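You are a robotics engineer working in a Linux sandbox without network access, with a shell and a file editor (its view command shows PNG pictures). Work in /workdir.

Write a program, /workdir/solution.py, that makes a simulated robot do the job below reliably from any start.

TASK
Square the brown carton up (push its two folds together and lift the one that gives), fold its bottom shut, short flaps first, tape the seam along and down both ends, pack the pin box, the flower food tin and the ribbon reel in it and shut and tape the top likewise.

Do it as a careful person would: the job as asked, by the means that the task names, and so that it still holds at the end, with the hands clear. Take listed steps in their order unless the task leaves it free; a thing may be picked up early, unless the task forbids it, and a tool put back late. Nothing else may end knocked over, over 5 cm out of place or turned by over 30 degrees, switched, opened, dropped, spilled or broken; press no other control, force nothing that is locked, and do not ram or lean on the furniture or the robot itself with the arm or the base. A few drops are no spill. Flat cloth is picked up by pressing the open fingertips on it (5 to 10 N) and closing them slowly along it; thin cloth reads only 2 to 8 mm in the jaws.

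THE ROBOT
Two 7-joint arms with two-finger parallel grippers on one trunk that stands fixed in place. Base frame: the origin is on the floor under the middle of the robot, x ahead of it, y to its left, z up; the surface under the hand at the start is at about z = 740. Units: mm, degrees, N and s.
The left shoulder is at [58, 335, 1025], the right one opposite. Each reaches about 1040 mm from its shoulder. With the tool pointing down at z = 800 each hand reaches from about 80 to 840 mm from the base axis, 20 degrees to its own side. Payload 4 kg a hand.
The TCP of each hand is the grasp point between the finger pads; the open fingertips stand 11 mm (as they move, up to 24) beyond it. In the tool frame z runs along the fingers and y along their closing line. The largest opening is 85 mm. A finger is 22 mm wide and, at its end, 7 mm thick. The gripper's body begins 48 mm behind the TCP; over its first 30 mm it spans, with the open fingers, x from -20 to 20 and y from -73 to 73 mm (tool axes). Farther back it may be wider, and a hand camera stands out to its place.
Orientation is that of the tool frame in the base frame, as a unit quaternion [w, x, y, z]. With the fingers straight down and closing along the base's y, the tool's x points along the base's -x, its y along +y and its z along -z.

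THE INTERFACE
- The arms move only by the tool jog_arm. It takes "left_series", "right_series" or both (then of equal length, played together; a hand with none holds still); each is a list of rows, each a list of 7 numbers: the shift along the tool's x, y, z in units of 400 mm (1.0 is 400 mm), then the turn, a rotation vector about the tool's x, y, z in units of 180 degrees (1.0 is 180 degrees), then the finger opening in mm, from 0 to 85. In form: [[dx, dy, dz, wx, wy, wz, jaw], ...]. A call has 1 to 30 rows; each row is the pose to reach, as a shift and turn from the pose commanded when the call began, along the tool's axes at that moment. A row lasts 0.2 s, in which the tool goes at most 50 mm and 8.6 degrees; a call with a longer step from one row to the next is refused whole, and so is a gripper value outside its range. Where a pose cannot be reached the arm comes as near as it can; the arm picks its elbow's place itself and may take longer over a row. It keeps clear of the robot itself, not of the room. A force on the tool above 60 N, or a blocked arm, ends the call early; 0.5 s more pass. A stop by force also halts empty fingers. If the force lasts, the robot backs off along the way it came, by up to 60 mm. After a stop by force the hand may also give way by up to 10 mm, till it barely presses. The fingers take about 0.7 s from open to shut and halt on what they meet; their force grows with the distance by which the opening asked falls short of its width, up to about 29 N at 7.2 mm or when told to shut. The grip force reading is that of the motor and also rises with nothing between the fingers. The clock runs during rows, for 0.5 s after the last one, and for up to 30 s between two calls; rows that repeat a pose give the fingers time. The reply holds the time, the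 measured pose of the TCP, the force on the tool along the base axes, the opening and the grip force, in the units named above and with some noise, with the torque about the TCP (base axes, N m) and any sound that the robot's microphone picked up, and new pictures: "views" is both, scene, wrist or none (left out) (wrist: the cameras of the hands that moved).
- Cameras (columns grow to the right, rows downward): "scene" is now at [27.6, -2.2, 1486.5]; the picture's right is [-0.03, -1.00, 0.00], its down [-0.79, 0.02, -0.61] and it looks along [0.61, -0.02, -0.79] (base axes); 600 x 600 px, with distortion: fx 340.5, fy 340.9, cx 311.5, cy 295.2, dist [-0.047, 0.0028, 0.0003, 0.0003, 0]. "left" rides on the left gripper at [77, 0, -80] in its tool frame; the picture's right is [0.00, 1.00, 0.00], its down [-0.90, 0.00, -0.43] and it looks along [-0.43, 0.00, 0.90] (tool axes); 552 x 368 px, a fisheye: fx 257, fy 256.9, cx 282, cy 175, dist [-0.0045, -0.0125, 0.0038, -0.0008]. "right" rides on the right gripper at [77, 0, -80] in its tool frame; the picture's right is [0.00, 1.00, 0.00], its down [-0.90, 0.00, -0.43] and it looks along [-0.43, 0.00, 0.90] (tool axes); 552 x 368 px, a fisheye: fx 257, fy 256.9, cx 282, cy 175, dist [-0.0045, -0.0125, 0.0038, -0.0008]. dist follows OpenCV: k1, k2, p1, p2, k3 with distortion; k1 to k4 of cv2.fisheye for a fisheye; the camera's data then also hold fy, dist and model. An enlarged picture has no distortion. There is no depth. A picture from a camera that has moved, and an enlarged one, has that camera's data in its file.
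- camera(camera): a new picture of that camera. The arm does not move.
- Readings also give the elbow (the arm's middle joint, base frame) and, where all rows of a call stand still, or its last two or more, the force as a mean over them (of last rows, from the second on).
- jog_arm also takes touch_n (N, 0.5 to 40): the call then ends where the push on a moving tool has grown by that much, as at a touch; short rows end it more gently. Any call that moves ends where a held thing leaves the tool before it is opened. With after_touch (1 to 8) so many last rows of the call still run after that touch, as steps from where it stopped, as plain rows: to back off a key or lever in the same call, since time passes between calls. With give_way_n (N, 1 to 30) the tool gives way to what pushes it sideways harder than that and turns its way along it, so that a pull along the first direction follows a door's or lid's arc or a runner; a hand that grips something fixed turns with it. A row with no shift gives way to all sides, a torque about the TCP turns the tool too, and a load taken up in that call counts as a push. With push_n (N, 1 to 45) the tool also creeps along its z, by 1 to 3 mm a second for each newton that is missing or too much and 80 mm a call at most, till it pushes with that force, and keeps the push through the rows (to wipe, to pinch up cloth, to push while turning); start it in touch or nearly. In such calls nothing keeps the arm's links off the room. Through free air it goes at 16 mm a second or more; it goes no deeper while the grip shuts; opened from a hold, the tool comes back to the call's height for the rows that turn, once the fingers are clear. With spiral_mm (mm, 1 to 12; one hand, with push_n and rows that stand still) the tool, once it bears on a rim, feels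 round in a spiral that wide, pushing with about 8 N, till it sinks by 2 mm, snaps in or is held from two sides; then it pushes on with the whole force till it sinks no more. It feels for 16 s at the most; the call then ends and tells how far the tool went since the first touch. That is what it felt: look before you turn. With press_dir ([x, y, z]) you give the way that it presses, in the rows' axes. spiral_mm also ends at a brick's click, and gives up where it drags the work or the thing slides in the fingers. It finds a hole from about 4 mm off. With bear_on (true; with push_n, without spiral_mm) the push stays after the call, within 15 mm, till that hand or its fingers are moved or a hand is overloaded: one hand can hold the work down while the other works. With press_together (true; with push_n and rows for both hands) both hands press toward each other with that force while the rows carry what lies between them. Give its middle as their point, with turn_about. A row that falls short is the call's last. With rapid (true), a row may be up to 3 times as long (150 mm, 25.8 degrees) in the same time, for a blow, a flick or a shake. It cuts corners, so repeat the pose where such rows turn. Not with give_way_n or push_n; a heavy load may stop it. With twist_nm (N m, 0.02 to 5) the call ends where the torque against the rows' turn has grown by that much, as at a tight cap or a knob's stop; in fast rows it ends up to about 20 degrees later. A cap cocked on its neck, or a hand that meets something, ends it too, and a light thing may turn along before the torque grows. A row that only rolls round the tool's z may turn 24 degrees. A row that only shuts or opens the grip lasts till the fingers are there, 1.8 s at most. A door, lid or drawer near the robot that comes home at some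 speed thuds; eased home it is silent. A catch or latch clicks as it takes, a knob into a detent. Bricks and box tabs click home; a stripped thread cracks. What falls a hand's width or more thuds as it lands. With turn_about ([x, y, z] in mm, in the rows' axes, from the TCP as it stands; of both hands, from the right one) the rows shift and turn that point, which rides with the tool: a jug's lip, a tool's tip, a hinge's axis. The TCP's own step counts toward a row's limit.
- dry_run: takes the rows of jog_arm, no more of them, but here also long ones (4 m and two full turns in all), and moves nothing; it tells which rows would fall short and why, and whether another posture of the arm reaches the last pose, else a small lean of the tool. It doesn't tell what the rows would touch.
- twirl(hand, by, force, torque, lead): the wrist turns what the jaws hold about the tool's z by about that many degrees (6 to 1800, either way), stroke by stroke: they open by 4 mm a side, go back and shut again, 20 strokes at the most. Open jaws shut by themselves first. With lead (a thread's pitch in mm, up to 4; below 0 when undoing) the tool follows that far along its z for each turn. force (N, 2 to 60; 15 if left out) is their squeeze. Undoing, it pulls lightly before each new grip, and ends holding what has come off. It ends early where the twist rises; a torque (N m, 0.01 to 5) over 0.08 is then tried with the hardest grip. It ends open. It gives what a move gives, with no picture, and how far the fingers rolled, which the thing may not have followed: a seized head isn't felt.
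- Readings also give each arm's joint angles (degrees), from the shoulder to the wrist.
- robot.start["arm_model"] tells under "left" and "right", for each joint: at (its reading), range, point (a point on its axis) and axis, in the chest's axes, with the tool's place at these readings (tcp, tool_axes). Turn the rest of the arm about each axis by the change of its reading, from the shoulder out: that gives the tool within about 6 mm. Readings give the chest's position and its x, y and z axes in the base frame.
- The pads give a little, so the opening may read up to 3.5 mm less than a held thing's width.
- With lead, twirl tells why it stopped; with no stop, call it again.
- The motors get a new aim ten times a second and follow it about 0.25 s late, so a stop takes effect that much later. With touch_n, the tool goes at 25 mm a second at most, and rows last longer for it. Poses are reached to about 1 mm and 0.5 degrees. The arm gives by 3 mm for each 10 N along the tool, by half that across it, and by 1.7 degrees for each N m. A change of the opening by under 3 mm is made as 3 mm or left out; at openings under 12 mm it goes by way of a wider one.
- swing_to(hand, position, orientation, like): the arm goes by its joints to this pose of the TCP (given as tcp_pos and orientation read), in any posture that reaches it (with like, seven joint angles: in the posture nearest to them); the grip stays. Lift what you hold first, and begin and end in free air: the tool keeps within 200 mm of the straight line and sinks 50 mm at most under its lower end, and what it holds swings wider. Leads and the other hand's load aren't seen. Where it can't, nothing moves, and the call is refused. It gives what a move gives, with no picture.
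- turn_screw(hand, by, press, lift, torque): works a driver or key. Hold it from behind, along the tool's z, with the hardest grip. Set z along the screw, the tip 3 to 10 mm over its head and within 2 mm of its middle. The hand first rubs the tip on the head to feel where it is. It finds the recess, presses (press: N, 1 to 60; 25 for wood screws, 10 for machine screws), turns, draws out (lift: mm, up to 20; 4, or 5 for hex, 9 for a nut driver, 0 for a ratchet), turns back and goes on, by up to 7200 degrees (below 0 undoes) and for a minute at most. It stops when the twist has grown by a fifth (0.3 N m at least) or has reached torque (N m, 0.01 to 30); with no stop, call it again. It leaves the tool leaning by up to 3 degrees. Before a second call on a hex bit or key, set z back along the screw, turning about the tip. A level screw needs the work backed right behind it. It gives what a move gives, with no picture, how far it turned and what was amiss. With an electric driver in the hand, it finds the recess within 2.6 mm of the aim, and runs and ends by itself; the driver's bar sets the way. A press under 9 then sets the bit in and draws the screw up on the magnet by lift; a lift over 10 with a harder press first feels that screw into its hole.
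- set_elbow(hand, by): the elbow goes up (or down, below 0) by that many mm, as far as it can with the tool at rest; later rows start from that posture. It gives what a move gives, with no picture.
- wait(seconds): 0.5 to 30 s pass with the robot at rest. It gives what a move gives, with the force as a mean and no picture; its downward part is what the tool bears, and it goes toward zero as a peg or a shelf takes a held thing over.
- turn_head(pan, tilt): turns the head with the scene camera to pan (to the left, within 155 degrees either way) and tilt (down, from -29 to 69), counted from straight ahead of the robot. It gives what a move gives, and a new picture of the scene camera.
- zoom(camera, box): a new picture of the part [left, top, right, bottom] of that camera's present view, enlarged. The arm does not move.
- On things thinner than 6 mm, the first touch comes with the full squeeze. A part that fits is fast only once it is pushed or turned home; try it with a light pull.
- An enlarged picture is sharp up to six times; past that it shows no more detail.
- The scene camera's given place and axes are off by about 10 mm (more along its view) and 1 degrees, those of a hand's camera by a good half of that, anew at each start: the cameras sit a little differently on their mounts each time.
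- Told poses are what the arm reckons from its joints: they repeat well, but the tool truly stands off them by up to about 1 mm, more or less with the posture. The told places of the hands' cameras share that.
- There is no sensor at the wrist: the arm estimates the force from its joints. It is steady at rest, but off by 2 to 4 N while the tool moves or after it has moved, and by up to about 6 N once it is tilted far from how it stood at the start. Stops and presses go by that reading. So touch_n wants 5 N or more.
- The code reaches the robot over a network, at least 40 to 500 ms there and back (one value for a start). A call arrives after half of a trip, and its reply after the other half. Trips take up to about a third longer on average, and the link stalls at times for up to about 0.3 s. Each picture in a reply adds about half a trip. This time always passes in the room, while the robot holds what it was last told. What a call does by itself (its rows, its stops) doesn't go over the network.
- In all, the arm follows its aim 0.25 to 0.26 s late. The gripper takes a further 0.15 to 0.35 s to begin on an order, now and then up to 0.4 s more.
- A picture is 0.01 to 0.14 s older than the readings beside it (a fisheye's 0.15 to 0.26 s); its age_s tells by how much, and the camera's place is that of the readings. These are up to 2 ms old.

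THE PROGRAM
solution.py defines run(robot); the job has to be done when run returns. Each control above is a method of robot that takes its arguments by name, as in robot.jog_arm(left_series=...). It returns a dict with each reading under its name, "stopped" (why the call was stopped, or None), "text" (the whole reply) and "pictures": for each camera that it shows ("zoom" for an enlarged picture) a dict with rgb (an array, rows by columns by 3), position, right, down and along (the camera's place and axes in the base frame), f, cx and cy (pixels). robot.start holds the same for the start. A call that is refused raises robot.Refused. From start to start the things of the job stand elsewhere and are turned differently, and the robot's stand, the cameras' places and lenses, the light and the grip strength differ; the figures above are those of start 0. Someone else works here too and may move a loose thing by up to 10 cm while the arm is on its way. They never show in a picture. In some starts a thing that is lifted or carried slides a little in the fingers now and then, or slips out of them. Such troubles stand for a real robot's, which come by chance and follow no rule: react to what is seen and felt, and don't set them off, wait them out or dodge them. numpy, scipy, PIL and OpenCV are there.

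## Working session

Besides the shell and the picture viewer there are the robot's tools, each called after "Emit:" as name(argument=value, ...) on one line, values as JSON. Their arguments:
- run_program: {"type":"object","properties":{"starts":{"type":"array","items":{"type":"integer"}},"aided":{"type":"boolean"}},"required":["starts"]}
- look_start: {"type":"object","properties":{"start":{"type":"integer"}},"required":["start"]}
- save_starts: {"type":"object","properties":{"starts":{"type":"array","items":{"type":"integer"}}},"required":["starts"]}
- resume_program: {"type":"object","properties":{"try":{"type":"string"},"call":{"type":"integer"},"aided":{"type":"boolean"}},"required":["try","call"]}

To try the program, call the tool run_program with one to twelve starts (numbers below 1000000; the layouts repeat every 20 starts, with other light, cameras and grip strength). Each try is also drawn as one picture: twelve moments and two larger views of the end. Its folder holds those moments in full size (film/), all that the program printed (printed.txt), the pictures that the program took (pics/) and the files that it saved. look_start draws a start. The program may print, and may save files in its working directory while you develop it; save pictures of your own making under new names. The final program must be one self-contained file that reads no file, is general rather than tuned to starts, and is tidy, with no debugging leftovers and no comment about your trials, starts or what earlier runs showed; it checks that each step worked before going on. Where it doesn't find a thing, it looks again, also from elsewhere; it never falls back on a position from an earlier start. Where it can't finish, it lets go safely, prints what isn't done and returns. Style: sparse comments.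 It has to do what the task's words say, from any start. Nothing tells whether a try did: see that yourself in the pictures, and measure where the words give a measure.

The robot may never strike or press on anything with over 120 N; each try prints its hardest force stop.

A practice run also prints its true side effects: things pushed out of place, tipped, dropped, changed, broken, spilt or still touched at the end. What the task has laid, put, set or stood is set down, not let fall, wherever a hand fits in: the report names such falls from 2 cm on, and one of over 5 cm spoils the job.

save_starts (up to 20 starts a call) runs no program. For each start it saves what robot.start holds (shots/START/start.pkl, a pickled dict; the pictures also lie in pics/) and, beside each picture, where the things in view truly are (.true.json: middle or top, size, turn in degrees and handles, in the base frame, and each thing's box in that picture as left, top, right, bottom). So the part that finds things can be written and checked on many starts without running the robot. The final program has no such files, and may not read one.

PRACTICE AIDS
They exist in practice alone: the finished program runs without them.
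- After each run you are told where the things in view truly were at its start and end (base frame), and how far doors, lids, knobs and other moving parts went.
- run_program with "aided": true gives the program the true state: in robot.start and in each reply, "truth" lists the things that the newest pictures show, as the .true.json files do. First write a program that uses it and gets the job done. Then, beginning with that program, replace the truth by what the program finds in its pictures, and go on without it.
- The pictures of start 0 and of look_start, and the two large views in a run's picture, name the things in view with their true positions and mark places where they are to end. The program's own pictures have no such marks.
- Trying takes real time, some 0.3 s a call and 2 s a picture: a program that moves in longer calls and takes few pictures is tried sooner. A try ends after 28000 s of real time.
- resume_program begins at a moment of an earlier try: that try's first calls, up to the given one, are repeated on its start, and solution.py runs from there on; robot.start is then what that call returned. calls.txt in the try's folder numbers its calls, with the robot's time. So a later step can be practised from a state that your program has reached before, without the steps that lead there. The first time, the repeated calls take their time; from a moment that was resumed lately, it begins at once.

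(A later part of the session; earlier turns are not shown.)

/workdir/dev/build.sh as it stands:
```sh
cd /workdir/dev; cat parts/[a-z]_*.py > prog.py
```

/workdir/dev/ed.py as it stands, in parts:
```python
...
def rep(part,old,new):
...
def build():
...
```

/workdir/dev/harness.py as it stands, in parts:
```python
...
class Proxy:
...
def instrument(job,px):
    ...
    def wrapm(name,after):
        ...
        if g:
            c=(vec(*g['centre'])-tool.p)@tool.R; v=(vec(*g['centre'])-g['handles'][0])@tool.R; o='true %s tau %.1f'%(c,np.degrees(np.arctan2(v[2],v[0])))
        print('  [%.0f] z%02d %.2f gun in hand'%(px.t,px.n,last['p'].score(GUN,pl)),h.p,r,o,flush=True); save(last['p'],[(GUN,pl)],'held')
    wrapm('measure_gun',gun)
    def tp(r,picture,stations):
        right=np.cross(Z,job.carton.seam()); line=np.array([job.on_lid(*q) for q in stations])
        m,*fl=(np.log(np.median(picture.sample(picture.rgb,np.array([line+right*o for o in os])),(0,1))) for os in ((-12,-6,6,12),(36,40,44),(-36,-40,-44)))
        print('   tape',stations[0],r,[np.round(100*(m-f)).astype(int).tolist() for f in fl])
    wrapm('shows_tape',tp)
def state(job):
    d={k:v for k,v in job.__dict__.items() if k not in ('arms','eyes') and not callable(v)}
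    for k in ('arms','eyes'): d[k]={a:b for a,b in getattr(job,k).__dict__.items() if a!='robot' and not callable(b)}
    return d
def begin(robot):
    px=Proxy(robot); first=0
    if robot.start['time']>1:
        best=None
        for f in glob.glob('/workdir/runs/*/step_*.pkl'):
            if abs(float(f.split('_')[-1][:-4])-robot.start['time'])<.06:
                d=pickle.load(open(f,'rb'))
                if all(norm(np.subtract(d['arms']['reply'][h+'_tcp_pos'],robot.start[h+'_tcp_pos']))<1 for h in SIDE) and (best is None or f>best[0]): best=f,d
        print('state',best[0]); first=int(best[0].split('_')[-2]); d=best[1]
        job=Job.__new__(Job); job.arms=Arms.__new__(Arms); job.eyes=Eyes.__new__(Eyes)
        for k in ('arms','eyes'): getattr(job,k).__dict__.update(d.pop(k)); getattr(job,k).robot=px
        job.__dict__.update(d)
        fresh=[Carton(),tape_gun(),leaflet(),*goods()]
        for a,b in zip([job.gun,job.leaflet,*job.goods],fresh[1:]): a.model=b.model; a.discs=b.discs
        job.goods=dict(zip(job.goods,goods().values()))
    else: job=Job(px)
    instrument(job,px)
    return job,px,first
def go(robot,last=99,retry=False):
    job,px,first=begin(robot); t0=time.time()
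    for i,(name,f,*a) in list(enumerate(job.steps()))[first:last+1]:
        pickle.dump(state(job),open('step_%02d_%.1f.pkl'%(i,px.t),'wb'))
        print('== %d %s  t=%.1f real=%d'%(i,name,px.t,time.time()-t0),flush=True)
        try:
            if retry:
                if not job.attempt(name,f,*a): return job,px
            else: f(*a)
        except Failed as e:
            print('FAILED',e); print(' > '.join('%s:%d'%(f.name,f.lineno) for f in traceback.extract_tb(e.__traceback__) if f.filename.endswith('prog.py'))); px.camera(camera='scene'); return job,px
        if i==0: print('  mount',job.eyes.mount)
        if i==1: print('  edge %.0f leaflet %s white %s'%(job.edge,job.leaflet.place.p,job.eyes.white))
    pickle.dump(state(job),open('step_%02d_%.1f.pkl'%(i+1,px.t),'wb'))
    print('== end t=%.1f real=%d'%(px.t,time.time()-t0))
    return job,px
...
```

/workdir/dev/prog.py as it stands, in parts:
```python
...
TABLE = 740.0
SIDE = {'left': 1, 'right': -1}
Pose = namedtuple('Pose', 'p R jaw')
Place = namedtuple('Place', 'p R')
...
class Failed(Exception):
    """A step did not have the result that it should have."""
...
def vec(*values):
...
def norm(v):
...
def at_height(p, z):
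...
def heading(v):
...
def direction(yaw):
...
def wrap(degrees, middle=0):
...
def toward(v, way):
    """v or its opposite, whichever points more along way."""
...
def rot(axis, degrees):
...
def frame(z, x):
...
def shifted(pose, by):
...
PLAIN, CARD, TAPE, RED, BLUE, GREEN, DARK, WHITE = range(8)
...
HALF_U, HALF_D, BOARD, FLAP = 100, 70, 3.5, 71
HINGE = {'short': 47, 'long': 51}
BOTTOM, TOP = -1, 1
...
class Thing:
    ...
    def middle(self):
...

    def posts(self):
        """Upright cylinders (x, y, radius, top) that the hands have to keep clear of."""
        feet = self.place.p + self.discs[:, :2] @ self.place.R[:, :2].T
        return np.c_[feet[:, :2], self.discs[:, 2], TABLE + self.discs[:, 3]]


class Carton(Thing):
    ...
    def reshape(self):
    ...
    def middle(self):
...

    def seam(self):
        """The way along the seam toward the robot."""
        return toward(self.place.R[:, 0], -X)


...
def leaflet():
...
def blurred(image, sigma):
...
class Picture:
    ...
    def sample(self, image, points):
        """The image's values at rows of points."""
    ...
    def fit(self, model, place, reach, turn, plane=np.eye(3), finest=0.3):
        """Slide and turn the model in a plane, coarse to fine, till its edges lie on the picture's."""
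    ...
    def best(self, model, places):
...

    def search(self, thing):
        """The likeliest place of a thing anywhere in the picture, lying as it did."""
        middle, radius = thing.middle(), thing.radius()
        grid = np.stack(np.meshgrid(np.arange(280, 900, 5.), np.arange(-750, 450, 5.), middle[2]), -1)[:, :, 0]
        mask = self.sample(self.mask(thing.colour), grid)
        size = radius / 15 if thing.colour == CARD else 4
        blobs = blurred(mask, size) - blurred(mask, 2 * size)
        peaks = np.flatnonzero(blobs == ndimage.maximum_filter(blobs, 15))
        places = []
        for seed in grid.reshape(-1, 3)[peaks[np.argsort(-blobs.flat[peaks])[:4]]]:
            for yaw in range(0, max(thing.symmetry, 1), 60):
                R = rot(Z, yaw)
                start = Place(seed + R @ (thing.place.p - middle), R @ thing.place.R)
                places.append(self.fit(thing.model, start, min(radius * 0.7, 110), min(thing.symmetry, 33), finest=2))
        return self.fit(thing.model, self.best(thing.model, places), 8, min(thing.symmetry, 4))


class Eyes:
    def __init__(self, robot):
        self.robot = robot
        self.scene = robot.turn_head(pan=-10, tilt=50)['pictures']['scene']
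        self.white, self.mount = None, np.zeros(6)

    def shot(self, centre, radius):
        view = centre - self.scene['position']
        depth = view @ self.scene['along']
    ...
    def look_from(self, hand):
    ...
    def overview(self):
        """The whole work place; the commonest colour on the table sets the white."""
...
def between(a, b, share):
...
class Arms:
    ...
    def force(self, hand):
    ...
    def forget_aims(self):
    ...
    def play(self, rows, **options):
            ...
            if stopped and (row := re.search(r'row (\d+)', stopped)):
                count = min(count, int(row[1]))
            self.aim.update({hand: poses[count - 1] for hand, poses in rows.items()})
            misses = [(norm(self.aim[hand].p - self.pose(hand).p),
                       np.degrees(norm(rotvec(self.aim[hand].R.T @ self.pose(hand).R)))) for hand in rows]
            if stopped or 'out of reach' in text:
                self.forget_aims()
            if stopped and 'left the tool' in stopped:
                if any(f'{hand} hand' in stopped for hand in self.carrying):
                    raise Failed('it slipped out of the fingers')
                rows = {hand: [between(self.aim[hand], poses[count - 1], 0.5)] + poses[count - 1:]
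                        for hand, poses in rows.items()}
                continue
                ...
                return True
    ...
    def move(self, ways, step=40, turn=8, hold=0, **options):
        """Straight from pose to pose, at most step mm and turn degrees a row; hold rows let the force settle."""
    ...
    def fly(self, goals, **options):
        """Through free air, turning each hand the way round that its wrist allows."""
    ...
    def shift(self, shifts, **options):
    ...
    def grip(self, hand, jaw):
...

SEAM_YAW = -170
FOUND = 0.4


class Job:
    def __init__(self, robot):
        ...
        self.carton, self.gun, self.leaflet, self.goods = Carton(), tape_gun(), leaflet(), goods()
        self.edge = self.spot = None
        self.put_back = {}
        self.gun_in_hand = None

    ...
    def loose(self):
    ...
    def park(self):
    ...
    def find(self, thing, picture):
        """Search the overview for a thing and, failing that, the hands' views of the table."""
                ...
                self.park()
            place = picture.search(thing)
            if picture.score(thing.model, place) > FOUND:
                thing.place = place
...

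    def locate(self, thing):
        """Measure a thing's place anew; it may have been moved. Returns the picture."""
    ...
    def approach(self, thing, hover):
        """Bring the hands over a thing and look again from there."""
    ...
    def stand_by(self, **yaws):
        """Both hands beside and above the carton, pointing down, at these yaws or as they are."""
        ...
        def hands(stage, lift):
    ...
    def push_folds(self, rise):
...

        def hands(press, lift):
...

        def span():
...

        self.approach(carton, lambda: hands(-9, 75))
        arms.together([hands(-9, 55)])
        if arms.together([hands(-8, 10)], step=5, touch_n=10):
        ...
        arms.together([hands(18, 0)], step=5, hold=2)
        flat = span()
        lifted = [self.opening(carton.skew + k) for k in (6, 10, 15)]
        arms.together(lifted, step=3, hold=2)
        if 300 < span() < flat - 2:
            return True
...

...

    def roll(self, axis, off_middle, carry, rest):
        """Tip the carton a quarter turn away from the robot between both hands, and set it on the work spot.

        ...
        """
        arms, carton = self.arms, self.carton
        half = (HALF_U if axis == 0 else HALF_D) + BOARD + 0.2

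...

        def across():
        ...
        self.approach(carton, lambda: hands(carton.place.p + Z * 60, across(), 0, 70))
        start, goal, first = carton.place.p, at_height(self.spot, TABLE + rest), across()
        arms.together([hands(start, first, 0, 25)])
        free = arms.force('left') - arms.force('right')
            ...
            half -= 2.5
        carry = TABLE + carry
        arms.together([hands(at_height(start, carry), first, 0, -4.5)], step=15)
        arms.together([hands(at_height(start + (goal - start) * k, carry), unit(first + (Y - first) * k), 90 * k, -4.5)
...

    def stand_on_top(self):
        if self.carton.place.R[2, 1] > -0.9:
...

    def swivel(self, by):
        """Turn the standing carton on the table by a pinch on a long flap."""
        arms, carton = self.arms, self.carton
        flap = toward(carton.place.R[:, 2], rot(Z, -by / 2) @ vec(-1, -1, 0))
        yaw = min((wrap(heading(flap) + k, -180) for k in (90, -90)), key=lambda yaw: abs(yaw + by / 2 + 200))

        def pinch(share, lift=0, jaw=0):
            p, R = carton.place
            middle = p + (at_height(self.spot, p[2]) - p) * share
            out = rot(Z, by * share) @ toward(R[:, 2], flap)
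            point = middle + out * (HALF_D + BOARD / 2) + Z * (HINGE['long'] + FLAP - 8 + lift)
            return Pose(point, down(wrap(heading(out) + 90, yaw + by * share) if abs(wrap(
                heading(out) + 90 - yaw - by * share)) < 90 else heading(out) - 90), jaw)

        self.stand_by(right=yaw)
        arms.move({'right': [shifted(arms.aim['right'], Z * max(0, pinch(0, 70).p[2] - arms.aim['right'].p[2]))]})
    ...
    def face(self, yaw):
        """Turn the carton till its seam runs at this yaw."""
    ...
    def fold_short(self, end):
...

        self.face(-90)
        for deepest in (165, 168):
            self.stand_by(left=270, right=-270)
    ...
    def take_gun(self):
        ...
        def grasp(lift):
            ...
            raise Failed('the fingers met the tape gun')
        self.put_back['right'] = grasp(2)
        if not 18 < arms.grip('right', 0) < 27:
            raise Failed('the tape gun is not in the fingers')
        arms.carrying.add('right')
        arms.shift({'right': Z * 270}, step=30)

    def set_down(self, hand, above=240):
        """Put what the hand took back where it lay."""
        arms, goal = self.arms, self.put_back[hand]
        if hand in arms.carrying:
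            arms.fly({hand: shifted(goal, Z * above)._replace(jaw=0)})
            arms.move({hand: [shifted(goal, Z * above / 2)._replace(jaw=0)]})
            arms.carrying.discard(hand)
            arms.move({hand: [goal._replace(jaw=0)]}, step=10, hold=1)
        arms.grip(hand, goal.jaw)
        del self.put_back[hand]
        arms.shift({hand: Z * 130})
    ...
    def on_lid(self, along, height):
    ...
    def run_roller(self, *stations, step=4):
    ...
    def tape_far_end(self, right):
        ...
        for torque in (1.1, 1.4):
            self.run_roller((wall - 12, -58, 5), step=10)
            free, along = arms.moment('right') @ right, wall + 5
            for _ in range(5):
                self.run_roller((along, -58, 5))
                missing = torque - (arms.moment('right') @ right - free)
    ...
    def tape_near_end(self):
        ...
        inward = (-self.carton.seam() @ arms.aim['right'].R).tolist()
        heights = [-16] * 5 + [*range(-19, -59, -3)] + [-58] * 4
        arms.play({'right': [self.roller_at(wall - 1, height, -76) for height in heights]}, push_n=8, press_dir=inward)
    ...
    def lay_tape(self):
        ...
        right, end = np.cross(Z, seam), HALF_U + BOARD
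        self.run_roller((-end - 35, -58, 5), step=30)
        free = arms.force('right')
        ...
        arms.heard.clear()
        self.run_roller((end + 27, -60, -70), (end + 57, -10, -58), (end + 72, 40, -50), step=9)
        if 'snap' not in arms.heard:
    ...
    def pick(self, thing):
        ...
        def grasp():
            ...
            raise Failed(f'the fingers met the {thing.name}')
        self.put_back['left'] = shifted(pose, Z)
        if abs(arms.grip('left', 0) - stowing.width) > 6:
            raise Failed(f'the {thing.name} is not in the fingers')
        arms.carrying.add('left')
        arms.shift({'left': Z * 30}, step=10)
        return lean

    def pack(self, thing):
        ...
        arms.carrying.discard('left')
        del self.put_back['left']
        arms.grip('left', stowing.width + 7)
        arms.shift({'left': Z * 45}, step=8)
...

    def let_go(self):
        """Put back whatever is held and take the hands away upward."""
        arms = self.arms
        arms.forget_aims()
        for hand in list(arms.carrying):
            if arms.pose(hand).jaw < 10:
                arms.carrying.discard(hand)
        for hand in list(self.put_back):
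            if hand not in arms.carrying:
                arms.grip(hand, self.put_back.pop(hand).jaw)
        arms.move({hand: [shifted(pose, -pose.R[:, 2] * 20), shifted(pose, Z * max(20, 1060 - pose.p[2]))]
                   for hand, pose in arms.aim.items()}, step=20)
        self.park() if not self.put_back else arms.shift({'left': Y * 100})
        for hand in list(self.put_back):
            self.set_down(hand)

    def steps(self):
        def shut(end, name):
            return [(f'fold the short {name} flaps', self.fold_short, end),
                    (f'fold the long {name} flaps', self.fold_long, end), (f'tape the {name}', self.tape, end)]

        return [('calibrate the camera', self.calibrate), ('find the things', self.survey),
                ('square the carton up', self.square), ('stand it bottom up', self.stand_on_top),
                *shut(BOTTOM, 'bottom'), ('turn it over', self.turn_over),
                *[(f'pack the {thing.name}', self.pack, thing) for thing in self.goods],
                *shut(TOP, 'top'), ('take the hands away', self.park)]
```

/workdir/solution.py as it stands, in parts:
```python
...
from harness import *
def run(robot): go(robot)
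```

```bash
cd /workdir/dev; grep "fold_short" ../runs/043_start0/moves.txt | sed -e 's/q\[[^]]*\]//g' | cut -c1-200; python3 - <<'EOF'
from ed import *
# carton helpers
rep('b','''    def seam(self):
        """The way along the seam toward the robot."""''','''    def extent(self, way):
        """How far the squared carton reaches from its middle in this direction."""
        u, h, d = way @ self.place.R
        ends = BOARD / 2 if min(self.folds[TOP if h > 0 else BOTTOM]) > 80 else FLAP - 0.5
        return abs(u) * (HALF_U + BOARD) + abs(h) * (HINGE['long'] + ends) + abs(d) * (HALF_D + BOARD)

    def rests(self):
        if self.skew < 80:
            return [self.place]
        turns = [rot(Z, yaw) @ R for R in (np.eye(3), rot(Y, 90)) for yaw in (0, 180)] + [rot(X, 90), rot(X, -90)]
        return [Place(at_height(self.place.p, TABLE + self.extent(-self.place.R @ R[2])), R) for R in turns]

    def seam(self):
        """The way along the seam toward the robot."""''')
rep('b','''    def posts(self):
        """Upright''','''    def rests(self):
        """The ways in which it may lie on the table."""
        return [self.place]

    def posts(self):
        """Upright''')
between('c',"    def search(self, thing):","class Eyes:",'''    def search(self, thing, rest):
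        """The likeliest place of a thing anywhere in the picture, lying as it does at rest."""
        offset, radius = rest.R @ thing.place.R.T @ (thing.place.p - thing.middle()), thing.radius()
        grid = np.meshgrid(np.arange(280, 900, 5.), np.arange(-750, 450, 5.), rest.p[2] - offset[2])
        grid = np.stack(grid, -1)[:, :, 0]
        mask = self.sample(self.mask(thing.colour), grid)
        size = radius / 15 if thing.colour == CARD else 4
        blobs = blurred(mask, size) - blurred(mask, 2 * size)
        peaks = np.flatnonzero(blobs == ndimage.maximum_filter(blobs, 15))
        places = []
        for seed in grid.reshape(-1, 3)[peaks[np.argsort(-blobs.flat[peaks])[:4]]]:
            for yaw in range(0, max(thing.symmetry, 1), 60):
                start = Place(seed + rot(Z, yaw) @ offset, rot(Z, yaw) @ rest.R)
                places.append(self.fit(thing.model, start, min(radius * 0.7, 110), min(thing.symmetry, 33), finest=2))
        return self.fit(thing.model, self.best(thing.model, places), 8, min(thing.symmetry, 4))


''')
rep('f',"            place = picture.search(thing)\n","            place = picture.best(thing.model, [picture.search(thing, rest) for rest in thing.rests()])\n")
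# slips
rep('d','''                if any(f'{hand} hand' in stopped for hand in self.carrying):
                    raise Failed('it slipped out of the fingers')
''','''                if lost := {hand for hand in self.carrying if f'{hand} hand' in stopped}:
                    self.carrying -= lost
                    raise Failed('it slipped out of the fingers')
''')
# folds
rep('f','''        self.approach(carton, lambda: hands(-9, 75))
''','''        def squeeze():
            return (arms.force('left') - arms.force('right')) @ Y

        self.approach(carton, lambda: hands(-9, 75))
''')
rep('f','''        flat = span()
''','''        if squeeze() < 20:
            raise Failed('the folds are not between the hands')
        flat = span()
''')
rep('f',"if 300 < span() < flat - 2:","if 300 < span() < flat - 2 and squeeze() > 12:")
# roll
between('f',"    def roll(self, axis","        half = (HALF_U if axis",'''    def roll(self):
        """Tip the carton a quarter turn away from the robot between both hands, and set it on the work spot."""
        arms, carton = self.arms, self.carton
        axis = np.argmax(abs(carton.place.R[1]))
        if axis == 1:
            raise Failed('the carton lies with its ends toward the hands')
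        off_middle = 25 if abs(carton.place.R[2, 2]) > 0.9 else 0
''')
rep('f',"        start, goal, first = carton.place.p, at_height(self.spot, TABLE + rest), across()\n",'''        start, first = carton.place.p, across()
        depths = [carton.extent(rot(first, -degrees) @ -Z) for degrees in range(0, 91, 10)]
        carry, goal = TABLE + max(depths) + 11, at_height(self.spot, TABLE + depths[-1])
''')
rep('f',"        carry = TABLE + carry\n","")
between('f',"    def stand_on_top(self):","    def swivel(self, by):",'''    def turn_up(self, end):
        for _ in range(3):
            if self.carton.place.R[2, 1] * end < 0.9:
                self.roll()

''')
between('f',"        flap = toward(carton.place.R[:, 2], rot(Z, -by / 2)","        self.stand_by(right=yaw)",'''        flap = toward(carton.place.R[:, 2], rot(Z, -by / 2) @ vec(-1, -1, 0))
        yaw = min((wrap(heading(flap) + k, -180) for k in (90, -90)), key=lambda yaw: abs(yaw + by / 2 + 200))

        def pinch(share, lift=0, jaw=0):
            p, R = carton.place
            out = rot(Z, by * share) @ toward(R[:, 2], flap)
            point = p + (at_height(self.spot, p[2]) - p) * share + out * (HALF_D + BOARD / 2)
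            along = toward(np.cross(Z, out), direction(yaw + by * share))
            return Pose(point + Z * (HINGE['long'] + FLAP - 8 + lift), frame(-Z, -along), jaw)

''')
rep('f',"        self.face(-90)\n","        self.turn_up(end)\n        self.face(-90)\n")
# tape tails
rep('f',"self.run_roller((wall - 12, -58, 5), step=10)","self.run_roller((wall - 12, -TAIL, 5), step=10)")
rep('f',"self.run_roller((along, -58, 5))","self.run_roller((along, -TAIL, 5))")
rep('f',"self.run_roller((-end - 35, -58, 5), step=30)","self.run_roller((-end - 35, -TAIL, 5), step=30)")
rep('f',"heights = [-16] * 5 + [*range(-19, -59, -3)] + [-58] * 4","heights = [-16] * 5 + [*np.linspace(-19, 2 - TAIL, 12)] + [2 - TAIL] * 5")
rep('f',"((end + 27, -60, -70),","((end + 27, -TAIL, -70),")
rep('f',"SEAM_YAW = -170\n","SEAM_YAW = -170\nTAIL = 49\n")
rep('f',"        self.put_back['right'] = grasp(2)\n        if not 18","        if not 18")
rep('f',"        arms.carrying.add('right')\n","        arms.carrying.add('right')\n        self.put_back.setdefault('right', grasp(2))\n")
rep('f',"        self.put_back['left'] = shifted(pose, Z)\n        if abs(","        if abs(")
rep('f',"        arms.carrying.add('left')\n","        arms.carrying.add('left')\n        self.put_back['left'] = shifted(pose, Z)\n")
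between('f',"        if hand in arms.carrying:\n            arms.fly({hand: shifted(goal","        arms.grip(hand, goal.jaw)",'''        arms.fly({hand: shifted(goal, Z * above)._replace(jaw=0)})
        arms.move({hand: [shifted(goal, Z * above / 2)._replace(jaw=0)]})
        arms.move({hand: [shifted(goal, Z * 10)._replace(jaw=0)]}, step=12)
        arms.carrying.discard(hand)
        arms.move({hand: [goal._replace(jaw=0)]}, step=5, hold=1)
''')
rep('f',"        del self.put_back['left']\n","")
between('f',"    def let_go(self):","    def steps(self):",'''    def let_go(self):
        """Take the hands away upward and put back whatever they carry."""
        arms = self.arms
        arms.forget_aims()
        for hand in SIDE:
            if hand not in arms.carrying and arms.grip(hand, arms.aim[hand].jaw) > arms.aim[hand].jaw + 1.5:
                arms.grip(hand, min(85, arms.pose(hand).jaw + 12))
        arms.move({hand: [shifted(pose, -pose.R[:, 2] * 12), shifted(pose, Z * max(20, 1060 - pose.p[2]))]
                   for hand, pose in arms.aim.items()}, step=20)
        arms.shift({hand: Y * max(0, 250 - side * (arms.aim[hand].p[1] + 130)) * side for hand, side in SIDE.items()})
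        for hand in list(arms.carrying):
            self.set_down(hand)
        self.park()

    def take_stock(self):
        picture = self.eyes.overview()
        for thing in [self.carton] + self.loose():
            try:
                self.locate(thing)
            except Failed:
                self.find(thing, picture)

    def attempt(self, name, step, *arguments):
        for tries in range(TRIES):
            try:
                if tries:
                    self.let_go()
                if tries and self.edge:
                    self.take_stock()
                step(*arguments)
                return True
            except self.troubles as trouble:
                print(f'Trying to {name}: {trouble}')
        return False

''')
rep('f',"('stand it bottom up', self.stand_on_top)","('stand it bottom up', self.turn_up, BOTTOM)")
rep('f',"('turn it over', self.turn_over)","('turn it over', self.turn_up, TOP)")
rep('f',"FOUND = 0.4\n","FOUND = 0.4\nTRIES = 4\n")
rep('f',"        self.edge = self.spot = None\n","        self.troubles = Failed, robot.Refused\n        self.edge = self.spot = None\n")
s=open('parts/f_job.py').read()
s+='''

def run(robot):
    job = Job(robot)
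    steps = job.steps()
    while steps and job.attempt(*steps[0]):
        steps.pop(0)
    if steps:
        job.attempt('let go', job.let_go)
        print('Not done:', '; '.join(step[0] for step in steps))
    else:
        print('Done: the carton is packed and taped shut.')
'''
open('parts/f_job.py','w').write(s)
build()
EOF
python3 - <<'EOF'
p='/workdir/dev/harness.py'; s=open(p).read()
s=s.replace("if k not in ('arms','eyes') and not callable(v)}","if k not in ('arms','eyes','troubles') and not callable(v)}")
s=s.replace("        job.__dict__.update(d)\n        fresh","        job.__dict__.update(d); job.troubles=Failed,robot.Refused\n        fresh")
s=s.replace("def go(robot,last=99,retry=False):\n    job,px,first=begin(robot); t0=time.time()","""def far_view(job,px):
    R=frame(vec(.1,-.7,-.7),Z); a=job.arms
    job.stand_by(left=90,right=-90); a.fly({'left':Pose(job.on_lid(-145,40)+Y*120,R,85)},hold=1); job.eyes.look_from('left'); print('  far view z%02d'%px.n); job.stand_by(left=90,right=-90)
def go(robot,last=99,retry=True):
    import builtins
    log=open('log.txt','w'); out=builtins.print
    def pr(*a,**k):
        k.pop('flush',None); out(*a,**k,file=log,flush=True); t=' '.join(map(str,a))
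        if t.startswith(('Trying','FAILED','== end','Not')): out(t[:200],flush=True)
    builtins.print=pr
    job,px,first=begin(robot); t0=time.time()
    init=Failed.__init__
    def note(self,*a):
        init(self,*a); print('   !! [%.1f] %s @ %s'%(px.t,a,' > '.join('%s:%d'%(f.name,f.lineno) for f in traceback.extract_stack() if f.filename.endswith('prog.py'))))
    Failed.__init__=note""")
s=s.replace("        if i==0: print('  mount'","        if i==13 and job.leaflet.posts()[:,0].min()>740: far_view(job,px)\n        if i==0: print('  mount'")
s=s.replace("                if not job.attempt(name,f,*a): return job,px","                if not job.attempt(name,f,*a): print('Not done: step',i,name); job.attempt('let go',job.let_go); return job,px")
# log in-hand truth of goods
s=s.replace("    wrapm('shows_tape',tp)\n","""    wrapm('shows_tape',tp)
    def held(r,thing):
        t=job.arms.pose('left')
        if 'left' in job.arms.carrying:
            for k,v in px.truth.items():
                if 'centre' in v and norm(v['centre']-t.p)<45: print('   held',k,(v['centre']-t.p)@t.R,'tilt',v['tilt'],'yaw',v['yaw'],'w',t.jaw)
    wrapm('locate',held)
""")
open(p,'w').write(s)
EOF
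cd /workdir/dev; python3 - <<'EOF'
from vis import *
c=Carton(); c.skew=89; c.reshape(); c.place=Place(vec(500,-130,813.5),rot(Z,-88))
for r in c.rests(): print(r.p,r.R[2])
first=Y
print([round(c.extent(rot(first,-d)@-Z)) for d in range(0,91,10)])
EOF
```

```text
[565.5] fold_short:1118 | l2 [510 5 911] F[1.4 0.4 2. ] M[1 31 25] w0.0  | r2 [509 -275 911] F[-0.2 -2.3 -0.4] M[29 25 -4] w0.0 
[571.0] fold_short:1119 | l25 [509 -62 824] F[0.9 -5. 5.8] M[-10 18 6] w0.0  | r25 [509 -206 825] F[-0.8 5.2 12.8] M[34 17 3] w0.0 
[573.6] fold_short:1120 | l10 [510 -70 889] F[0.8 -0.2 2.4] M[33 8 18] w0.0  | r10 [509 -200 889] F[-1.7 -1.8 -0.5] M[26 -3 -34] w0.0 
[574.8] fold_short:1121 | l3 [509 -67 983] F[0.7 1.3 2.6] M[-14 18 6] w0.0  | r3 [509 -202 983] F[-1.7 0.9 -0.2] M[-19 -9 -24] w0.0 
1481 prog.py
[ 500.  -130.   813.5] [0. 0. 1.]
[ 500.  -130.   813.5] [0. 0. 1.]
[ 500.  -130.   843.5] [-1.  0.  0.]
[ 500.  -130.   843.5] [-1.  0.  0.]
[ 500.  -130.   861.5] [0. 1. 0.]
[ 500.  -130.   861.5] [ 0. -1.  0.]
[74, 94, 112, 126, 137, 143, 145, 143, 136, 125]
```

Emit:
run_program(starts=[13,16,1,5,9,19], aided=true)

```text
start 13: the program ran to its end; ended at 922 s after 397 calls; force stops 0; side effects: none; picture: runs/044_start13/film.png
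truly, at the start (base frame, mm): brown carton middle [467.0, -98.0, 742.0], turned 6.0 degrees; pin box middle [368.0, 156.0, 754.0], turned -93.0 degrees; brown carton inside top [472.0, -142.0, 813.0], turned 6.0 degrees; flower food tin middle [541.0, 117.0, 760.0], turned 106.0 degrees; ribbon reel middle [456.0, 149.0, 755.0], turned -159.0 degrees; brown carton back top flap middle [597.0, 4.0, 751.0], turned to 0.0 degrees (shut 90.0, open 0.0); brown carton left bottom flap middle [446.0, -183.0, 748.0], turned to 0.0 degrees (shut 90.0, open 0.0); brown carton left wall middle [437.0, -101.0, 748.0], turned to 2.0 degrees (shut 90.0, open 0.0); brown carton front top flap middle [458.0, -12.0, 742.0], turned to 0.0 degrees (shut 90.0, open 0.0); brown carton front bottom flap middle [477.0, -183.0, 742.0], turned to 0.0 degrees (shut 90.0, open 0.0); brown carton left top flap middle [428.0, -19.0, 748.0], turned to 0.0 degrees (shut 90.0, open 0.0); brown carton back bottom flap middle [616.0, -168.0, 751.0], turned to 0.0 degrees (shut 90.0, open 0.0); brown carton back wall middle [606.0, -82.0, 751.0], turned to 178.0 degrees (shut 90.0, open 0.0); red tape gun middle [536.0, -392.0, 769.0], turned -5.0 degrees; carton leaflet middle [811.0, -71.0, 873.0], turned -83.0 degrees
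truly, at the end (base frame, mm): brown carton middle [499.0, -206.0, 792.0], turned -169.0 degrees; pin box middle [427.0, -147.0, 761.0], turned -171.0 degrees; brown carton inside top [485.0, -136.0, 748.0], turned -169.0 degrees; flower food tin middle [495.0, -131.0, 765.0], turned 119.0 degrees; ribbon reel middle [556.0, -120.0, 762.0], turned -150.0 degrees; red tape gun middle [559.0, -406.0, 769.0], turned 3.0 degrees; orange napkin middle [424.0, -663.0, 760.0], its own corners [[451.0, -688.0, 745.0], [498.0, -729.0, 751.0], [360.0, -686.0, 753.0], [357.0, -595.0, 744.0]], 16% lying open; brown carton front top flap middle [492.0, -171.0, 843.0], turned to 90.2 degrees (shut 90.0, open 0.0); square dish middle [432.0, -660.0, 755.0], turned -90.0 degrees; brown carton right top flap middle [420.0, -149.0, 839.0], turned to 90.0 degrees (shut 90.0, open 0.0); brown carton right wall middle [385.0, -155.0, 792.0], turned to 89.6 degrees (shut 90.0, open 0.0); red rose middle [624.0, -615.0, 754.0], turned -63.0 degrees; brown carton left top flap middle [550.0, -123.0, 839.0], turned to 90.0 degrees (shut 90.0, open 0.0); brown carton back top flap middle [477.0, -101.0, 843.0], turned to 90.3 degrees (shut 90.0, open 0.0); taped posy middle [519.0, 676.0, 795.0], turned 90.0 degrees; brown carton front bottom flap middle [492.0, -171.0, 742.0], turned to 90.0 degrees (shut 90.0, open 0.0)
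truly, parts that move: brown carton back top flap turns from 90 (shut) to 0 (open) degrees: 0 at the start, -0.9 to 90.4 on the way, 90.3 at the end; brown carton left bottom flap turns from 90 (shut) to 0 (open) degrees: 0 at the start, 0 to 165.9 on the way, 89.7 at the end; brown carton left wall turns from 90 (shut) to 0 (open) degrees: 2 at the start, 2 to 135 on the way, 89.6 at the end; brown carton front top flap turns from 90 (shut) to 0 (open) degrees: 0 at the start, -0.4 to 90.3 on the way, 90.2 at the end; brown carton front bottom flap turns from 90 (shut) to 0 (open) degrees: 0 at the start, 0 to 90.4 on the way, 90 at the end; brown carton left top flap turns from 90 (shut) to 0 (open) degrees: 0 at the start, 0 to 150 on the way, 90 at the end; brown carton back bottom flap turns from 90 (shut) to 0 (open) degrees: 0 at the start, 0 to 90.4 on the way, 90 at the end; brown carton back wall turns from 90 (shut) to 0 (open) degrees: 178 at the start, 45 to 178 on the way, 90.4 at the end
Trying to pack the ribbon reel: the ribbon reel is not in the fingers
== end t=922.2 real=1535

start 16: the program ran to its end; ended at 843 s after 395 calls; force stops 0; side effects: none; picture: runs/044_start16/film.png
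truly, at the start (base frame, mm): brown carton middle [511.0, -84.0, 742.0], turned -83.0 degrees; pin box middle [443.0, 114.0, 754.0], turned -156.0 degrees; brown carton inside top [467.0, -89.0, 813.0], turned -83.0 degrees; flower food tin middle [543.0, 85.0, 760.0], turned -176.0 degrees; ribbon reel middle [601.0, 239.0, 755.0], turned -6.0 degrees; brown carton back wall middle [528.0, -223.0, 751.0], turned to 178.0 degrees (shut 90.0, open 0.0); brown carton back bottom flap middle [442.0, -233.0, 751.0], turned to 0.0 degrees (shut 90.0, open 0.0); brown carton back top flap middle [614.0, -212.0, 751.0], turned to 0.0 degrees (shut 90.0, open 0.0); red tape gun middle [515.0, -395.0, 769.0], turned 16.0 degrees; brown carton front bottom flap middle [426.0, -94.0, 742.0], turned to 0.0 degrees (shut 90.0, open 0.0); brown carton left wall middle [508.0, -54.0, 748.0], turned to 2.0 degrees (shut 90.0, open 0.0); brown carton left bottom flap middle [426.0, -64.0, 748.0], turned to 0.0 degrees (shut 90.0, open 0.0); brown carton front top flap middle [597.0, -73.0, 742.0], turned to 0.0 degrees (shut 90.0, open 0.0); brown carton left top flap middle [589.0, -44.0, 748.0], turned to 0.0 degrees (shut 90.0, open 0.0); carton leaflet middle [780.0, -33.0, 873.0], turned -92.0 degrees
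truly, at the end (base frame, mm): brown carton middle [486.0, -205.0, 792.0], turned -169.0 degrees; pin box middle [415.0, -146.0, 761.0], turned -171.0 degrees; brown carton inside top [471.0, -135.0, 748.0], turned -169.0 degrees; flower food tin middle [481.0, -131.0, 765.0], turned -161.0 degrees; ribbon reel middle [542.0, -119.0, 762.0], turned 2.0 degrees; red tape gun middle [530.0, -414.0, 769.0], turned 15.0 degrees; orange napkin middle [424.0, -663.0, 760.0], its own corners [[451.0, -688.0, 745.0], [498.0, -729.0, 751.0], [360.0, -686.0, 753.0], [357.0, -595.0, 744.0]], 16% lying open; brown carton front top flap middle [479.0, -170.0, 843.0], turned to 90.2 degrees (shut 90.0, open 0.0); square dish middle [432.0, -660.0, 755.0], turned -90.0 degrees; brown carton right top flap middle [406.0, -148.0, 839.0], turned to 90.0 degrees (shut 90.0, open 0.0); brown carton right wall middle [371.0, -155.0, 792.0], turned to 89.6 degrees (shut 90.0, open 0.0); brown carton left top flap middle [536.0, -122.0, 839.0], turned to 90.0 degrees (shut 90.0, open 0.0); red rose middle [624.0, -615.0, 754.0], turned -63.0 degrees; brown carton back top flap middle [463.0, -100.0, 843.0], turned to 90.3 degrees (shut 90.0, open 0.0); taped posy middle [519.0, 676.0, 795.0], turned 90.0 degrees; brown carton front bottom flap middle [479.0, -170.0, 742.0], turned to 90.0 degrees (shut 90.0, open 0.0)
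truly, parts that move: brown carton back wall turns from 90 (shut) to 0 (open) degrees: 178 at the start, 45 to 178 on the way, 90.4 at the end; brown carton back bottom flap turns from 90 (shut) to 0 (open) degrees: 0 at the start, 0 to 90.4 on the way, 90 at the end; brown carton back top flap turns from 90 (shut) to 0 (open) degrees: 0 at the start, -0.7 to 90.4 on the way, 90.3 at the end; brown carton front bottom flap turns from 90 (shut) to 0 (open) degrees: 0 at the start, -0.1 to 90.4 on the way, 90 at the end; brown carton left wall turns from 90 (shut) to 0 (open) degrees: 2 at the start, 2 to 135 on the way, 89.6 at the end; brown carton left bottom flap turns from 90 (shut) to 0 (open) degrees: 0 at the start, 0 to 166.3 on the way, 89.7 at the end; brown carton front top flap turns from 90 (shut) to 0 (open) degrees: 0 at the start, -0.2 to 90.3 on the way, 90.2 at the end; brown carton left top flap turns from 90 (shut) to 0 (open) degrees: 0 at the start, 0 to 149.9 on the way, 90 at the end
== end t=843.4 real=1377

start 1: the program ran to its end; ended at 802 s after 355 calls; force stops 0; side effects: none; picture: runs/044_start1/film.png
truly, at the start (base frame, mm): brown carton middle [632.0, -116.0, 742.0], turned -107.0 degrees; pin box middle [611.0, 165.0, 754.0], turned 25.0 degrees; brown carton inside top [589.0, -103.0, 813.0], turned -107.0 degrees; flower food tin middle [639.0, 52.0, 760.0], turned -78.0 degrees; ribbon reel middle [517.0, 134.0, 755.0], turned 102.0 degrees; brown carton back bottom flap middle [509.0, -225.0, 751.0], turned to 0.0 degrees (shut 90.0, open 0.0); brown carton back wall middle [591.0, -250.0, 751.0], turned to 178.0 degrees (shut 90.0, open 0.0); brown carton front bottom flap middle [549.0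, -91.0, 742.0], turned to 0.0 degrees (shut 90.0, open 0.0); brown carton left bottom flap middle [562.0, -64.0, 748.0], turned to 0.0 degrees (shut 90.0, open 0.0); brown carton left wall middle [641.0, -87.0, 748.0], turned to 2.0 degrees (shut 90.0, open 0.0); brown carton back top flap middle [674.0, -275.0, 751.0], turned to 0.0 degrees (shut 90.0, open 0.0); brown carton front top flap middle [715.0, -141.0, 742.0], turned to 0.0 degrees (shut 90.0, open 0.0); brown carton left top flap middle [719.0, -111.0, 748.0], turned to 0.0 degrees (shut 90.0, open 0.0); red tape gun middle [583.0, -467.0, 769.0], turned 24.0 degrees; carton leaflet middle [890.0, -253.0, 873.0], turned -96.0 degrees
truly, at the end (base frame, mm): brown carton middle [536.0, -200.0, 792.0], turned -168.0 degrees; pin box middle [464.0, -143.0, 761.0], turned 9.0 degrees; brown carton inside top [521.0, -130.0, 748.0], turned -168.0 degrees; flower food tin middle [531.0, -126.0, 765.0], turned -64.0 degrees; ribbon reel middle [592.0, -114.0, 762.0], turned 111.0 degrees; red tape gun middle [590.0, -473.0, 769.0], turned 23.0 degrees; brown carton front top flap middle [528.0, -165.0, 843.0], turned to 90.2 degrees (shut 90.0, open 0.0); brown carton right top flap middle [456.0, -143.0, 839.0], turned to 90.0 degrees (shut 90.0, open 0.0); orange napkin middle [474.0, -713.0, 760.0], its own corners [[501.0, -738.0, 745.0], [548.0, -779.0, 751.0], [410.0, -736.0, 753.0], [407.0, -645.0, 744.0]], 16% lying open; square dish middle [482.0, -710.0, 755.0], turned -90.0 degrees; taped posy middle [569.0, 626.0, 795.0], turned 90.0 degrees; brown carton right wall middle [421.0, -151.0, 792.0], turned to 89.6 degrees (shut 90.0, open 0.0); short dinner candle middle [637.0, 625.0, 810.0],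 turned 90.0 degrees; brown carton back top flap middle [512.0, -95.0, 843.0], turned to 90.3 degrees (shut 90.0, open 0.0); brown carton left top flap middle [585.0, -116.0, 839.0], turned to 90.0 degrees (shut 90.0, open 0.0); brown carton front bottom flap middle [528.0, -165.0, 742.0], turned to 90.0 degrees (shut 90.0, open 0.0)
truly, parts that move: brown carton back bottom flap turns from 90 (shut) to 0 (open) degrees: 0 at the start, 0 to 90.4 on the way, 90 at the end; brown carton back wall turns from 90 (shut) to 0 (open) degrees: 178 at the start, 45 to 178 on the way, 90.4 at the end; brown carton front bottom flap turns from 90 (shut) to 0 (open) degrees: 0 at the start, 0 to 90.3 on the way, 90 at the end; brown carton left bottom flap turns from 90 (shut) to 0 (open) degrees: 0 at the start, 0 to 165.9 on the way, 89.7 at the end; brown carton left wall turns from 90 (shut) to 0 (open) degrees: 2 at the start, 2 to 135 on the way, 89.6 at the end; brown carton back top flap turns from 90 (shut) to 0 (open) degrees: 0 at the start, -0.9 to 90.4 on the way, 90.3 at the end; brown carton front top flap turns from 90 (shut) to 0 (open) degrees: 0 at the start, -0.2 to 90.3 on the way, 90.2 at the end; brown carton left top flap turns from 90 (shut) to 0 (open) degrees: 0 at the start, 0 to 149.8 on the way, 90 at the end
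== end t=802.2 real=1346

start 5: the program ran to its end; ended at 898 s after 406 calls; force stops 0; side effects: tray rose1 was pushed out of place; picture: runs/044_start5/film.png
truly, at the start (base frame, mm): brown carton middle [517.0, -116.0, 742.0], turned -70.0 degrees; pin box middle [727.0, -40.0, 754.0], turned 148.0 degrees; brown carton inside top [475.0, -131.0, 813.0], turned -70.0 degrees; flower food tin middle [593.0, 137.0, 760.0], turned 49.0 degrees; ribbon reel middle [460.0, 128.0, 755.0], turned 172.0 degrees; brown carton left top flap middle [583.0, -59.0, 748.0], turned to 0.0 degrees (shut 90.0, open 0.0); brown carton back bottom flap middle [485.0, -277.0, 751.0], turned to 0.0 degrees (shut 90.0, open 0.0); brown carton left wall middle [506.0, -88.0, 748.0], turned to 2.0 degrees (shut 90.0, open 0.0); brown carton back wall middle [565.0, -247.0, 751.0], turned to 178.0 degrees (shut 90.0, open 0.0); brown carton front top flap middle [598.0, -86.0, 742.0], turned to 0.0 degrees (shut 90.0, open 0.0); brown carton front bottom flap middle [436.0, -146.0, 742.0], turned to 0.0 degrees (shut 90.0, open 0.0); brown carton left bottom flap middle [429.0, -116.0, 748.0], turned to 0.0 degrees (shut 90.0, open 0.0); brown carton back top flap middle [646.0, -217.0, 751.0], turned to 0.0 degrees (shut 90.0, open 0.0)
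truly, at the end (base frame, mm): brown carton middle [523.0, -202.0, 792.0], turned -169.0 degrees; pin box middle [454.0, -137.0, 761.0], turned 6.0 degrees; brown carton inside top [510.0, -131.0, 748.0], turned -169.0 degrees; flower food tin middle [520.0, -127.0, 766.0], turned 61.0 degrees; ribbon reel middle [579.0, -117.0, 762.0], turned -178.0 degrees; brown carton front top flap middle [517.0, -167.0, 843.0], turned to 90.3 degrees (shut 90.0, open 0.0); taped posy middle [569.0, 576.0, 795.0], turned 90.0 degrees; brown carton right top flap middle [442.0, -143.0, 839.0], turned to 90.1 degrees (shut 90.0, open 0.0); red tape gun middle [607.0, -641.0, 767.0], turned -25.0 degrees; short dinner candle middle [637.0, 575.0, 810.0], turned 90.0 degrees; brown carton right wall middle [407.0, -151.0, 792.0], turned to 87.9 degrees (shut 90.0, open 0.0); brown carton back top flap middle [498.0, -97.0, 843.0], turned to 90.3 degrees (shut 90.0, open 0.0); orange napkin middle [474.0, -763.0, 760.0], its own corners [[501.0, -788.0, 745.0], [548.0, -829.0, 751.0], [410.0, -786.0, 753.0], [407.0, -695.0, 744.0]], 16% lying open; brown carton left top flap middle [573.0, -121.0, 839.0], turned to 90.1 degrees (shut 90.0, open 0.0); square dish middle [482.0, -760.0, 755.0], turned -90.0 degrees; candle holder block middle [637.0, 575.0, 755.0], turned -90.0 degrees
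truly, parts that move: brown carton left top flap turns from 90 (shut) to 0 (open) degrees: 0 at the start, 0 to 150.1 on the way, 90.1 at the end; brown carton back bottom flap turns from 90 (shut) to 0 (open) degrees: 0 at the start, 0 to 90.4 on the way, 90 at the end; brown carton left wall turns from 90 (shut) to 0 (open) degrees: 2 at the start, 2 to 135 on the way, 87.9 at the end; brown carton back wall turns from 90 (shut) to 0 (open) degrees: 178 at the start, 45 to 178 on the way, 92.1 at the end; brown carton front top flap turns from 90 (shut) to 0 (open) degrees: 0 at the start, -0.2 to 90.3 on the way, 90.3 at the end; brown carton front bottom flap turns from 90 (shut) to 0 (open) degrees: 0 at the start, -2.1 to 90.4 on the way, 90 at the end; brown carton left bottom flap turns from 90 (shut) to 0 (open) degrees: 0 at the start, 0 to 165.7 on the way, 89.7 at the end; brown carton back top flap turns from 90 (shut) to 0 (open) degrees: 0 at the start, -0.8 to 90.4 on the way, 90.3 at the end
Trying to tape the top: the tape does not cover the seam
Trying to tape the top: it slipped out of the fingers
Trying to tape the top: a pose is out of reach
Trying to tape the top: a pose is out of reach
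Not done: step 13 tape the top

start 9: the program ran to its end; ended at 265 s after 132 calls; force stops 0; side effects: none; picture: runs/044_start9/film.png
truly, at the start (base frame, mm): brown carton middle [481.0, -47.0, 742.0], turned -107.0 degrees; pin box middle [618.0, 125.0, 754.0], turned -50.0 degrees; brown carton inside top [439.0, -34.0, 813.0], turned -107.0 degrees; flower food tin middle [466.0, 131.0, 760.0], turned 83.0 degrees; ribbon reel middle [374.0, 197.0, 755.0], turned -62.0 degrees; brown carton back wall middle [440.0, -181.0, 751.0], turned to 178.0 degrees (shut 90.0, open 0.0); brown carton back bottom flap middle [358.0, -156.0, 751.0], turned to 0.0 degrees (shut 90.0, open 0.0); brown carton back top flap middle [523.0, -206.0, 751.0], turned to 0.0 degrees (shut 90.0, open 0.0); brown carton left wall middle [490.0, -18.0, 748.0], turned to 2.0 degrees (shut 90.0, open 0.0); brown carton front bottom flap middle [399.0, -22.0, 742.0], turned to 0.0 degrees (shut 90.0, open 0.0); brown carton left bottom flap middle [412.0, 6.0, 748.0], turned to 0.0 degrees (shut 90.0, open 0.0); brown carton front top flap middle [564.0, -73.0, 742.0], turned to 0.0 degrees (shut 90.0, open 0.0); brown carton left top flap middle [569.0, -43.0, 748.0], turned to 0.0 degrees (shut 90.0, open 0.0); red tape gun middle [499.0, -430.0, 769.0], turned 12.0 degrees
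truly, at the end (base frame, mm): brown carton middle [481.0, 19.0, 742.0], turned -94.0 degrees; pin box middle [623.0, 130.0, 754.0], turned -49.0 degrees; brown carton inside top [437.0, 22.0, 814.0], turned -94.0 degrees; flower food tin middle [481.0, 181.0, 760.0], turned 82.0 degrees; ribbon reel middle [374.0, 197.0, 755.0], turned -62.0 degrees; red tape gun middle [499.0, -430.0, 769.0], turned 12.0 degrees; orange napkin middle [424.0, -663.0, 760.0], its own corners [[450.0, -689.0, 745.0], [498.0, -729.0, 751.0], [360.0, -687.0, 753.0], [356.0, -595.0, 744.0]], 16% lying open; square dish middle [432.0, -660.0, 755.0], turned -90.0 degrees; brown carton left bottom flap middle [402.0, 65.0, 781.0], turned to 1.5 degrees (shut 90.0, open 0.0); brown carton left wall middle [484.0, 60.0, 782.0], turned to 31.3 degrees (shut 90.0, open 0.0); red rose middle [624.0, -616.0, 754.0], turned -63.0 degrees; brown carton left top flap middle [566.0, 54.0, 781.0], turned to 0.7 degrees (shut 90.0, open 0.0); brown carton right wall middle [471.0, -142.0, 779.0], turned to 31.3 degrees (shut 90.0, open 0.0); brown carton right bottom flap middle [388.0, -136.0, 779.0], turned to 1.1 degrees (shut 90.0, open 0.0); taped posy middle [519.0, 675.0, 795.0], turned 90.0 degrees; brown carton back wall middle [473.0, -100.0, 818.0], turned to 148.7 degrees (shut 90.0, open 0.0)
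truly, parts that move: brown carton back wall turns from 90 (shut) to 0 (open) degrees: 178 at the start, 90.8 to 178 on the way, 148.7 at the end; brown carton back bottom flap turns from 90 (shut) to 0 (open) degrees: 0 at the start, -0.6 to 0 on the way, -0.6 at the end; brown carton back top flap turns from 90 (shut) to 0 (open) degrees: 0 at the start, 0 to 0 on the way, 0 at the end; brown carton left wall turns from 90 (shut) to 0 (open) degrees: 2 at the start, 2 to 89.2 on the way, 31.3 at the end; brown carton front bottom flap turns from 90 (shut) to 0 (open) degrees: 0 at the start, -0.2 to 0.2 on the way, -0.1 at the end; brown carton left bottom flap turns from 90 (shut) to 0 (open) degrees: 0 at the start, 0 to 2 on the way, 1.5 at the end; brown carton front top flap turns from 90 (shut) to 0 (open) degrees: 0 at the start, 0 to 0.2 on the way, 0.2 at the end; brown carton left top flap turns from 90 (shut) to 0 (open) degrees: 0 at the start, 0 to 0.7 on the way, 0.7 at the end
Trying to stand it bottom up: a pose is out of reach
Trying to stand it bottom up: a pose is out of reach
Trying to stand it bottom up: the carton is not where it was
Trying to stand it bottom up: the carton lies with its ends toward the hands
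Not done: step 3 stand it bottom up

start 19: the program ran to its end; ended at 1380 s after 564 calls; force stops 0; side effects: none; picture: runs/044_start19/film.png
truly, at the start (base frame, mm): pin box middle [477.0, 153.0, 754.0], turned 134.0 degrees; brown carton inside top [622.0, -116.0, 813.0], turned 177.0 degrees; flower food tin middle [746.0, 60.0, 760.0], turned 12.0 degrees; ribbon reel middle [711.0, 145.0, 755.0], turned 110.0 degrees; brown carton back top flap middle [475.0, -239.0, 751.0], turned to 0.0 degrees (shut 90.0, open 0.0); brown carton back wall middle [480.0, -153.0, 751.0], turned to 178.0 degrees (shut 90.0, open 0.0); brown carton front top flap middle [615.0, -246.0, 742.0], turned to 0.0 degrees (shut 90.0, open 0.0); brown carton back bottom flap middle [485.0, -67.0, 751.0], turned to 0.0 degrees (shut 90.0, open 0.0); brown carton left top flap middle [645.0, -244.0, 748.0], turned to 0.0 degrees (shut 90.0, open 0.0); brown carton left wall middle [650.0, -162.0, 748.0], turned to 2.0 degrees (shut 90.0, open 0.0); brown carton front bottom flap middle [624.0, -74.0, 742.0], turned to 0.0 degrees (shut 90.0, open 0.0); brown carton left bottom flap middle [654.0, -80.0, 748.0], turned to 0.0 degrees (shut 90.0, open 0.0); red tape gun middle [576.0, -496.0, 769.0], turned 10.0 degrees
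truly, at the end (base frame, mm): brown carton middle [534.0, -203.0, 792.0], turned -168.0 degrees; pin box middle [462.0, -145.0, 761.0], turned -170.0 degrees; brown carton inside top [519.0, -133.0, 748.0], turned -168.0 degrees; flower food tin middle [529.0, -129.0, 765.0], turned 26.0 degrees; ribbon reel middle [588.0, -115.0, 762.0], turned 120.0 degrees; red tape gun middle [605.0, -498.0, 769.0], turned 9.0 degrees; brown carton front top flap middle [527.0, -169.0, 843.0], turned to 90.3 degrees (shut 90.0, open 0.0); taped posy middle [569.0, 576.0, 795.0], turned 90.0 degrees; brown carton right top flap middle [454.0, -147.0, 839.0], turned to 90.0 degrees (shut 90.0, open 0.0); short dinner candle middle [637.0, 575.0, 810.0], turned 90.0 degrees; brown carton right wall middle [419.0, -155.0, 792.0], turned to 89.6 degrees (shut 90.0, open 0.0); orange napkin middle [474.0, -763.0, 760.0], its own corners [[501.0, -788.0, 745.0], [548.0, -829.0, 751.0], [410.0, -786.0, 753.0], [407.0, -695.0, 744.0]], 16% lying open; brown carton back top flap middle [510.0, -98.0, 843.0], turned to 90.3 degrees (shut 90.0, open 0.0); brown carton left top flap middle [583.0, -119.0, 839.0], turned to 90.0 degrees (shut 90.0, open 0.0); square dish middle [482.0, -760.0, 755.0], turned -90.0 degrees; candle holder block middle [637.0, 575.0, 755.0], turned -90.0 degrees
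truly, parts that move: brown carton back top flap turns from 90 (shut) to 0 (open) degrees: 0 at the start, -0.2 to 90.4 on the way, 90.3 at the end; brown carton back wall turns from 90 (shut) to 0 (open) degrees: 178 at the start, 45 to 178 on the way, 90.4 at the end; brown carton front top flap turns from 90 (shut) to 0 (open) degrees: 0 at the start, -0.3 to 90.3 on the way, 90.3 at the end; brown carton back bottom flap turns from 90 (shut) to 0 (open) degrees: 0 at the start, 0 to 90.4 on the way, 90 at the end; brown carton left top flap turns from 90 (shut) to 0 (open) degrees: 0 at the start, 0 to 149.8 on the way, 90 at the end; brown carton left wall turns from 90 (shut) to 0 (open) degrees: 2 at the start, 2 to 135 on the way, 89.6 at the end; brown carton front bottom flap turns from 90 (shut) to 0 (open) degrees: 0 at the start, 0 to 90.4 on the way, 90 at the end; brown carton left bottom flap turns from 90 (shut) to 0 (open) degrees: 0 at the start, 0 to 165.2 on the way, 89.7 at the end
Trying to tape the top: the tape does not cover the seam
Trying to tape the top: the tape does not cover the seam
Trying to tape the top: the tape does not cover the seam
Trying to tape the top: the tape does not cover the seam
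Not done: step 13 tape the top
```

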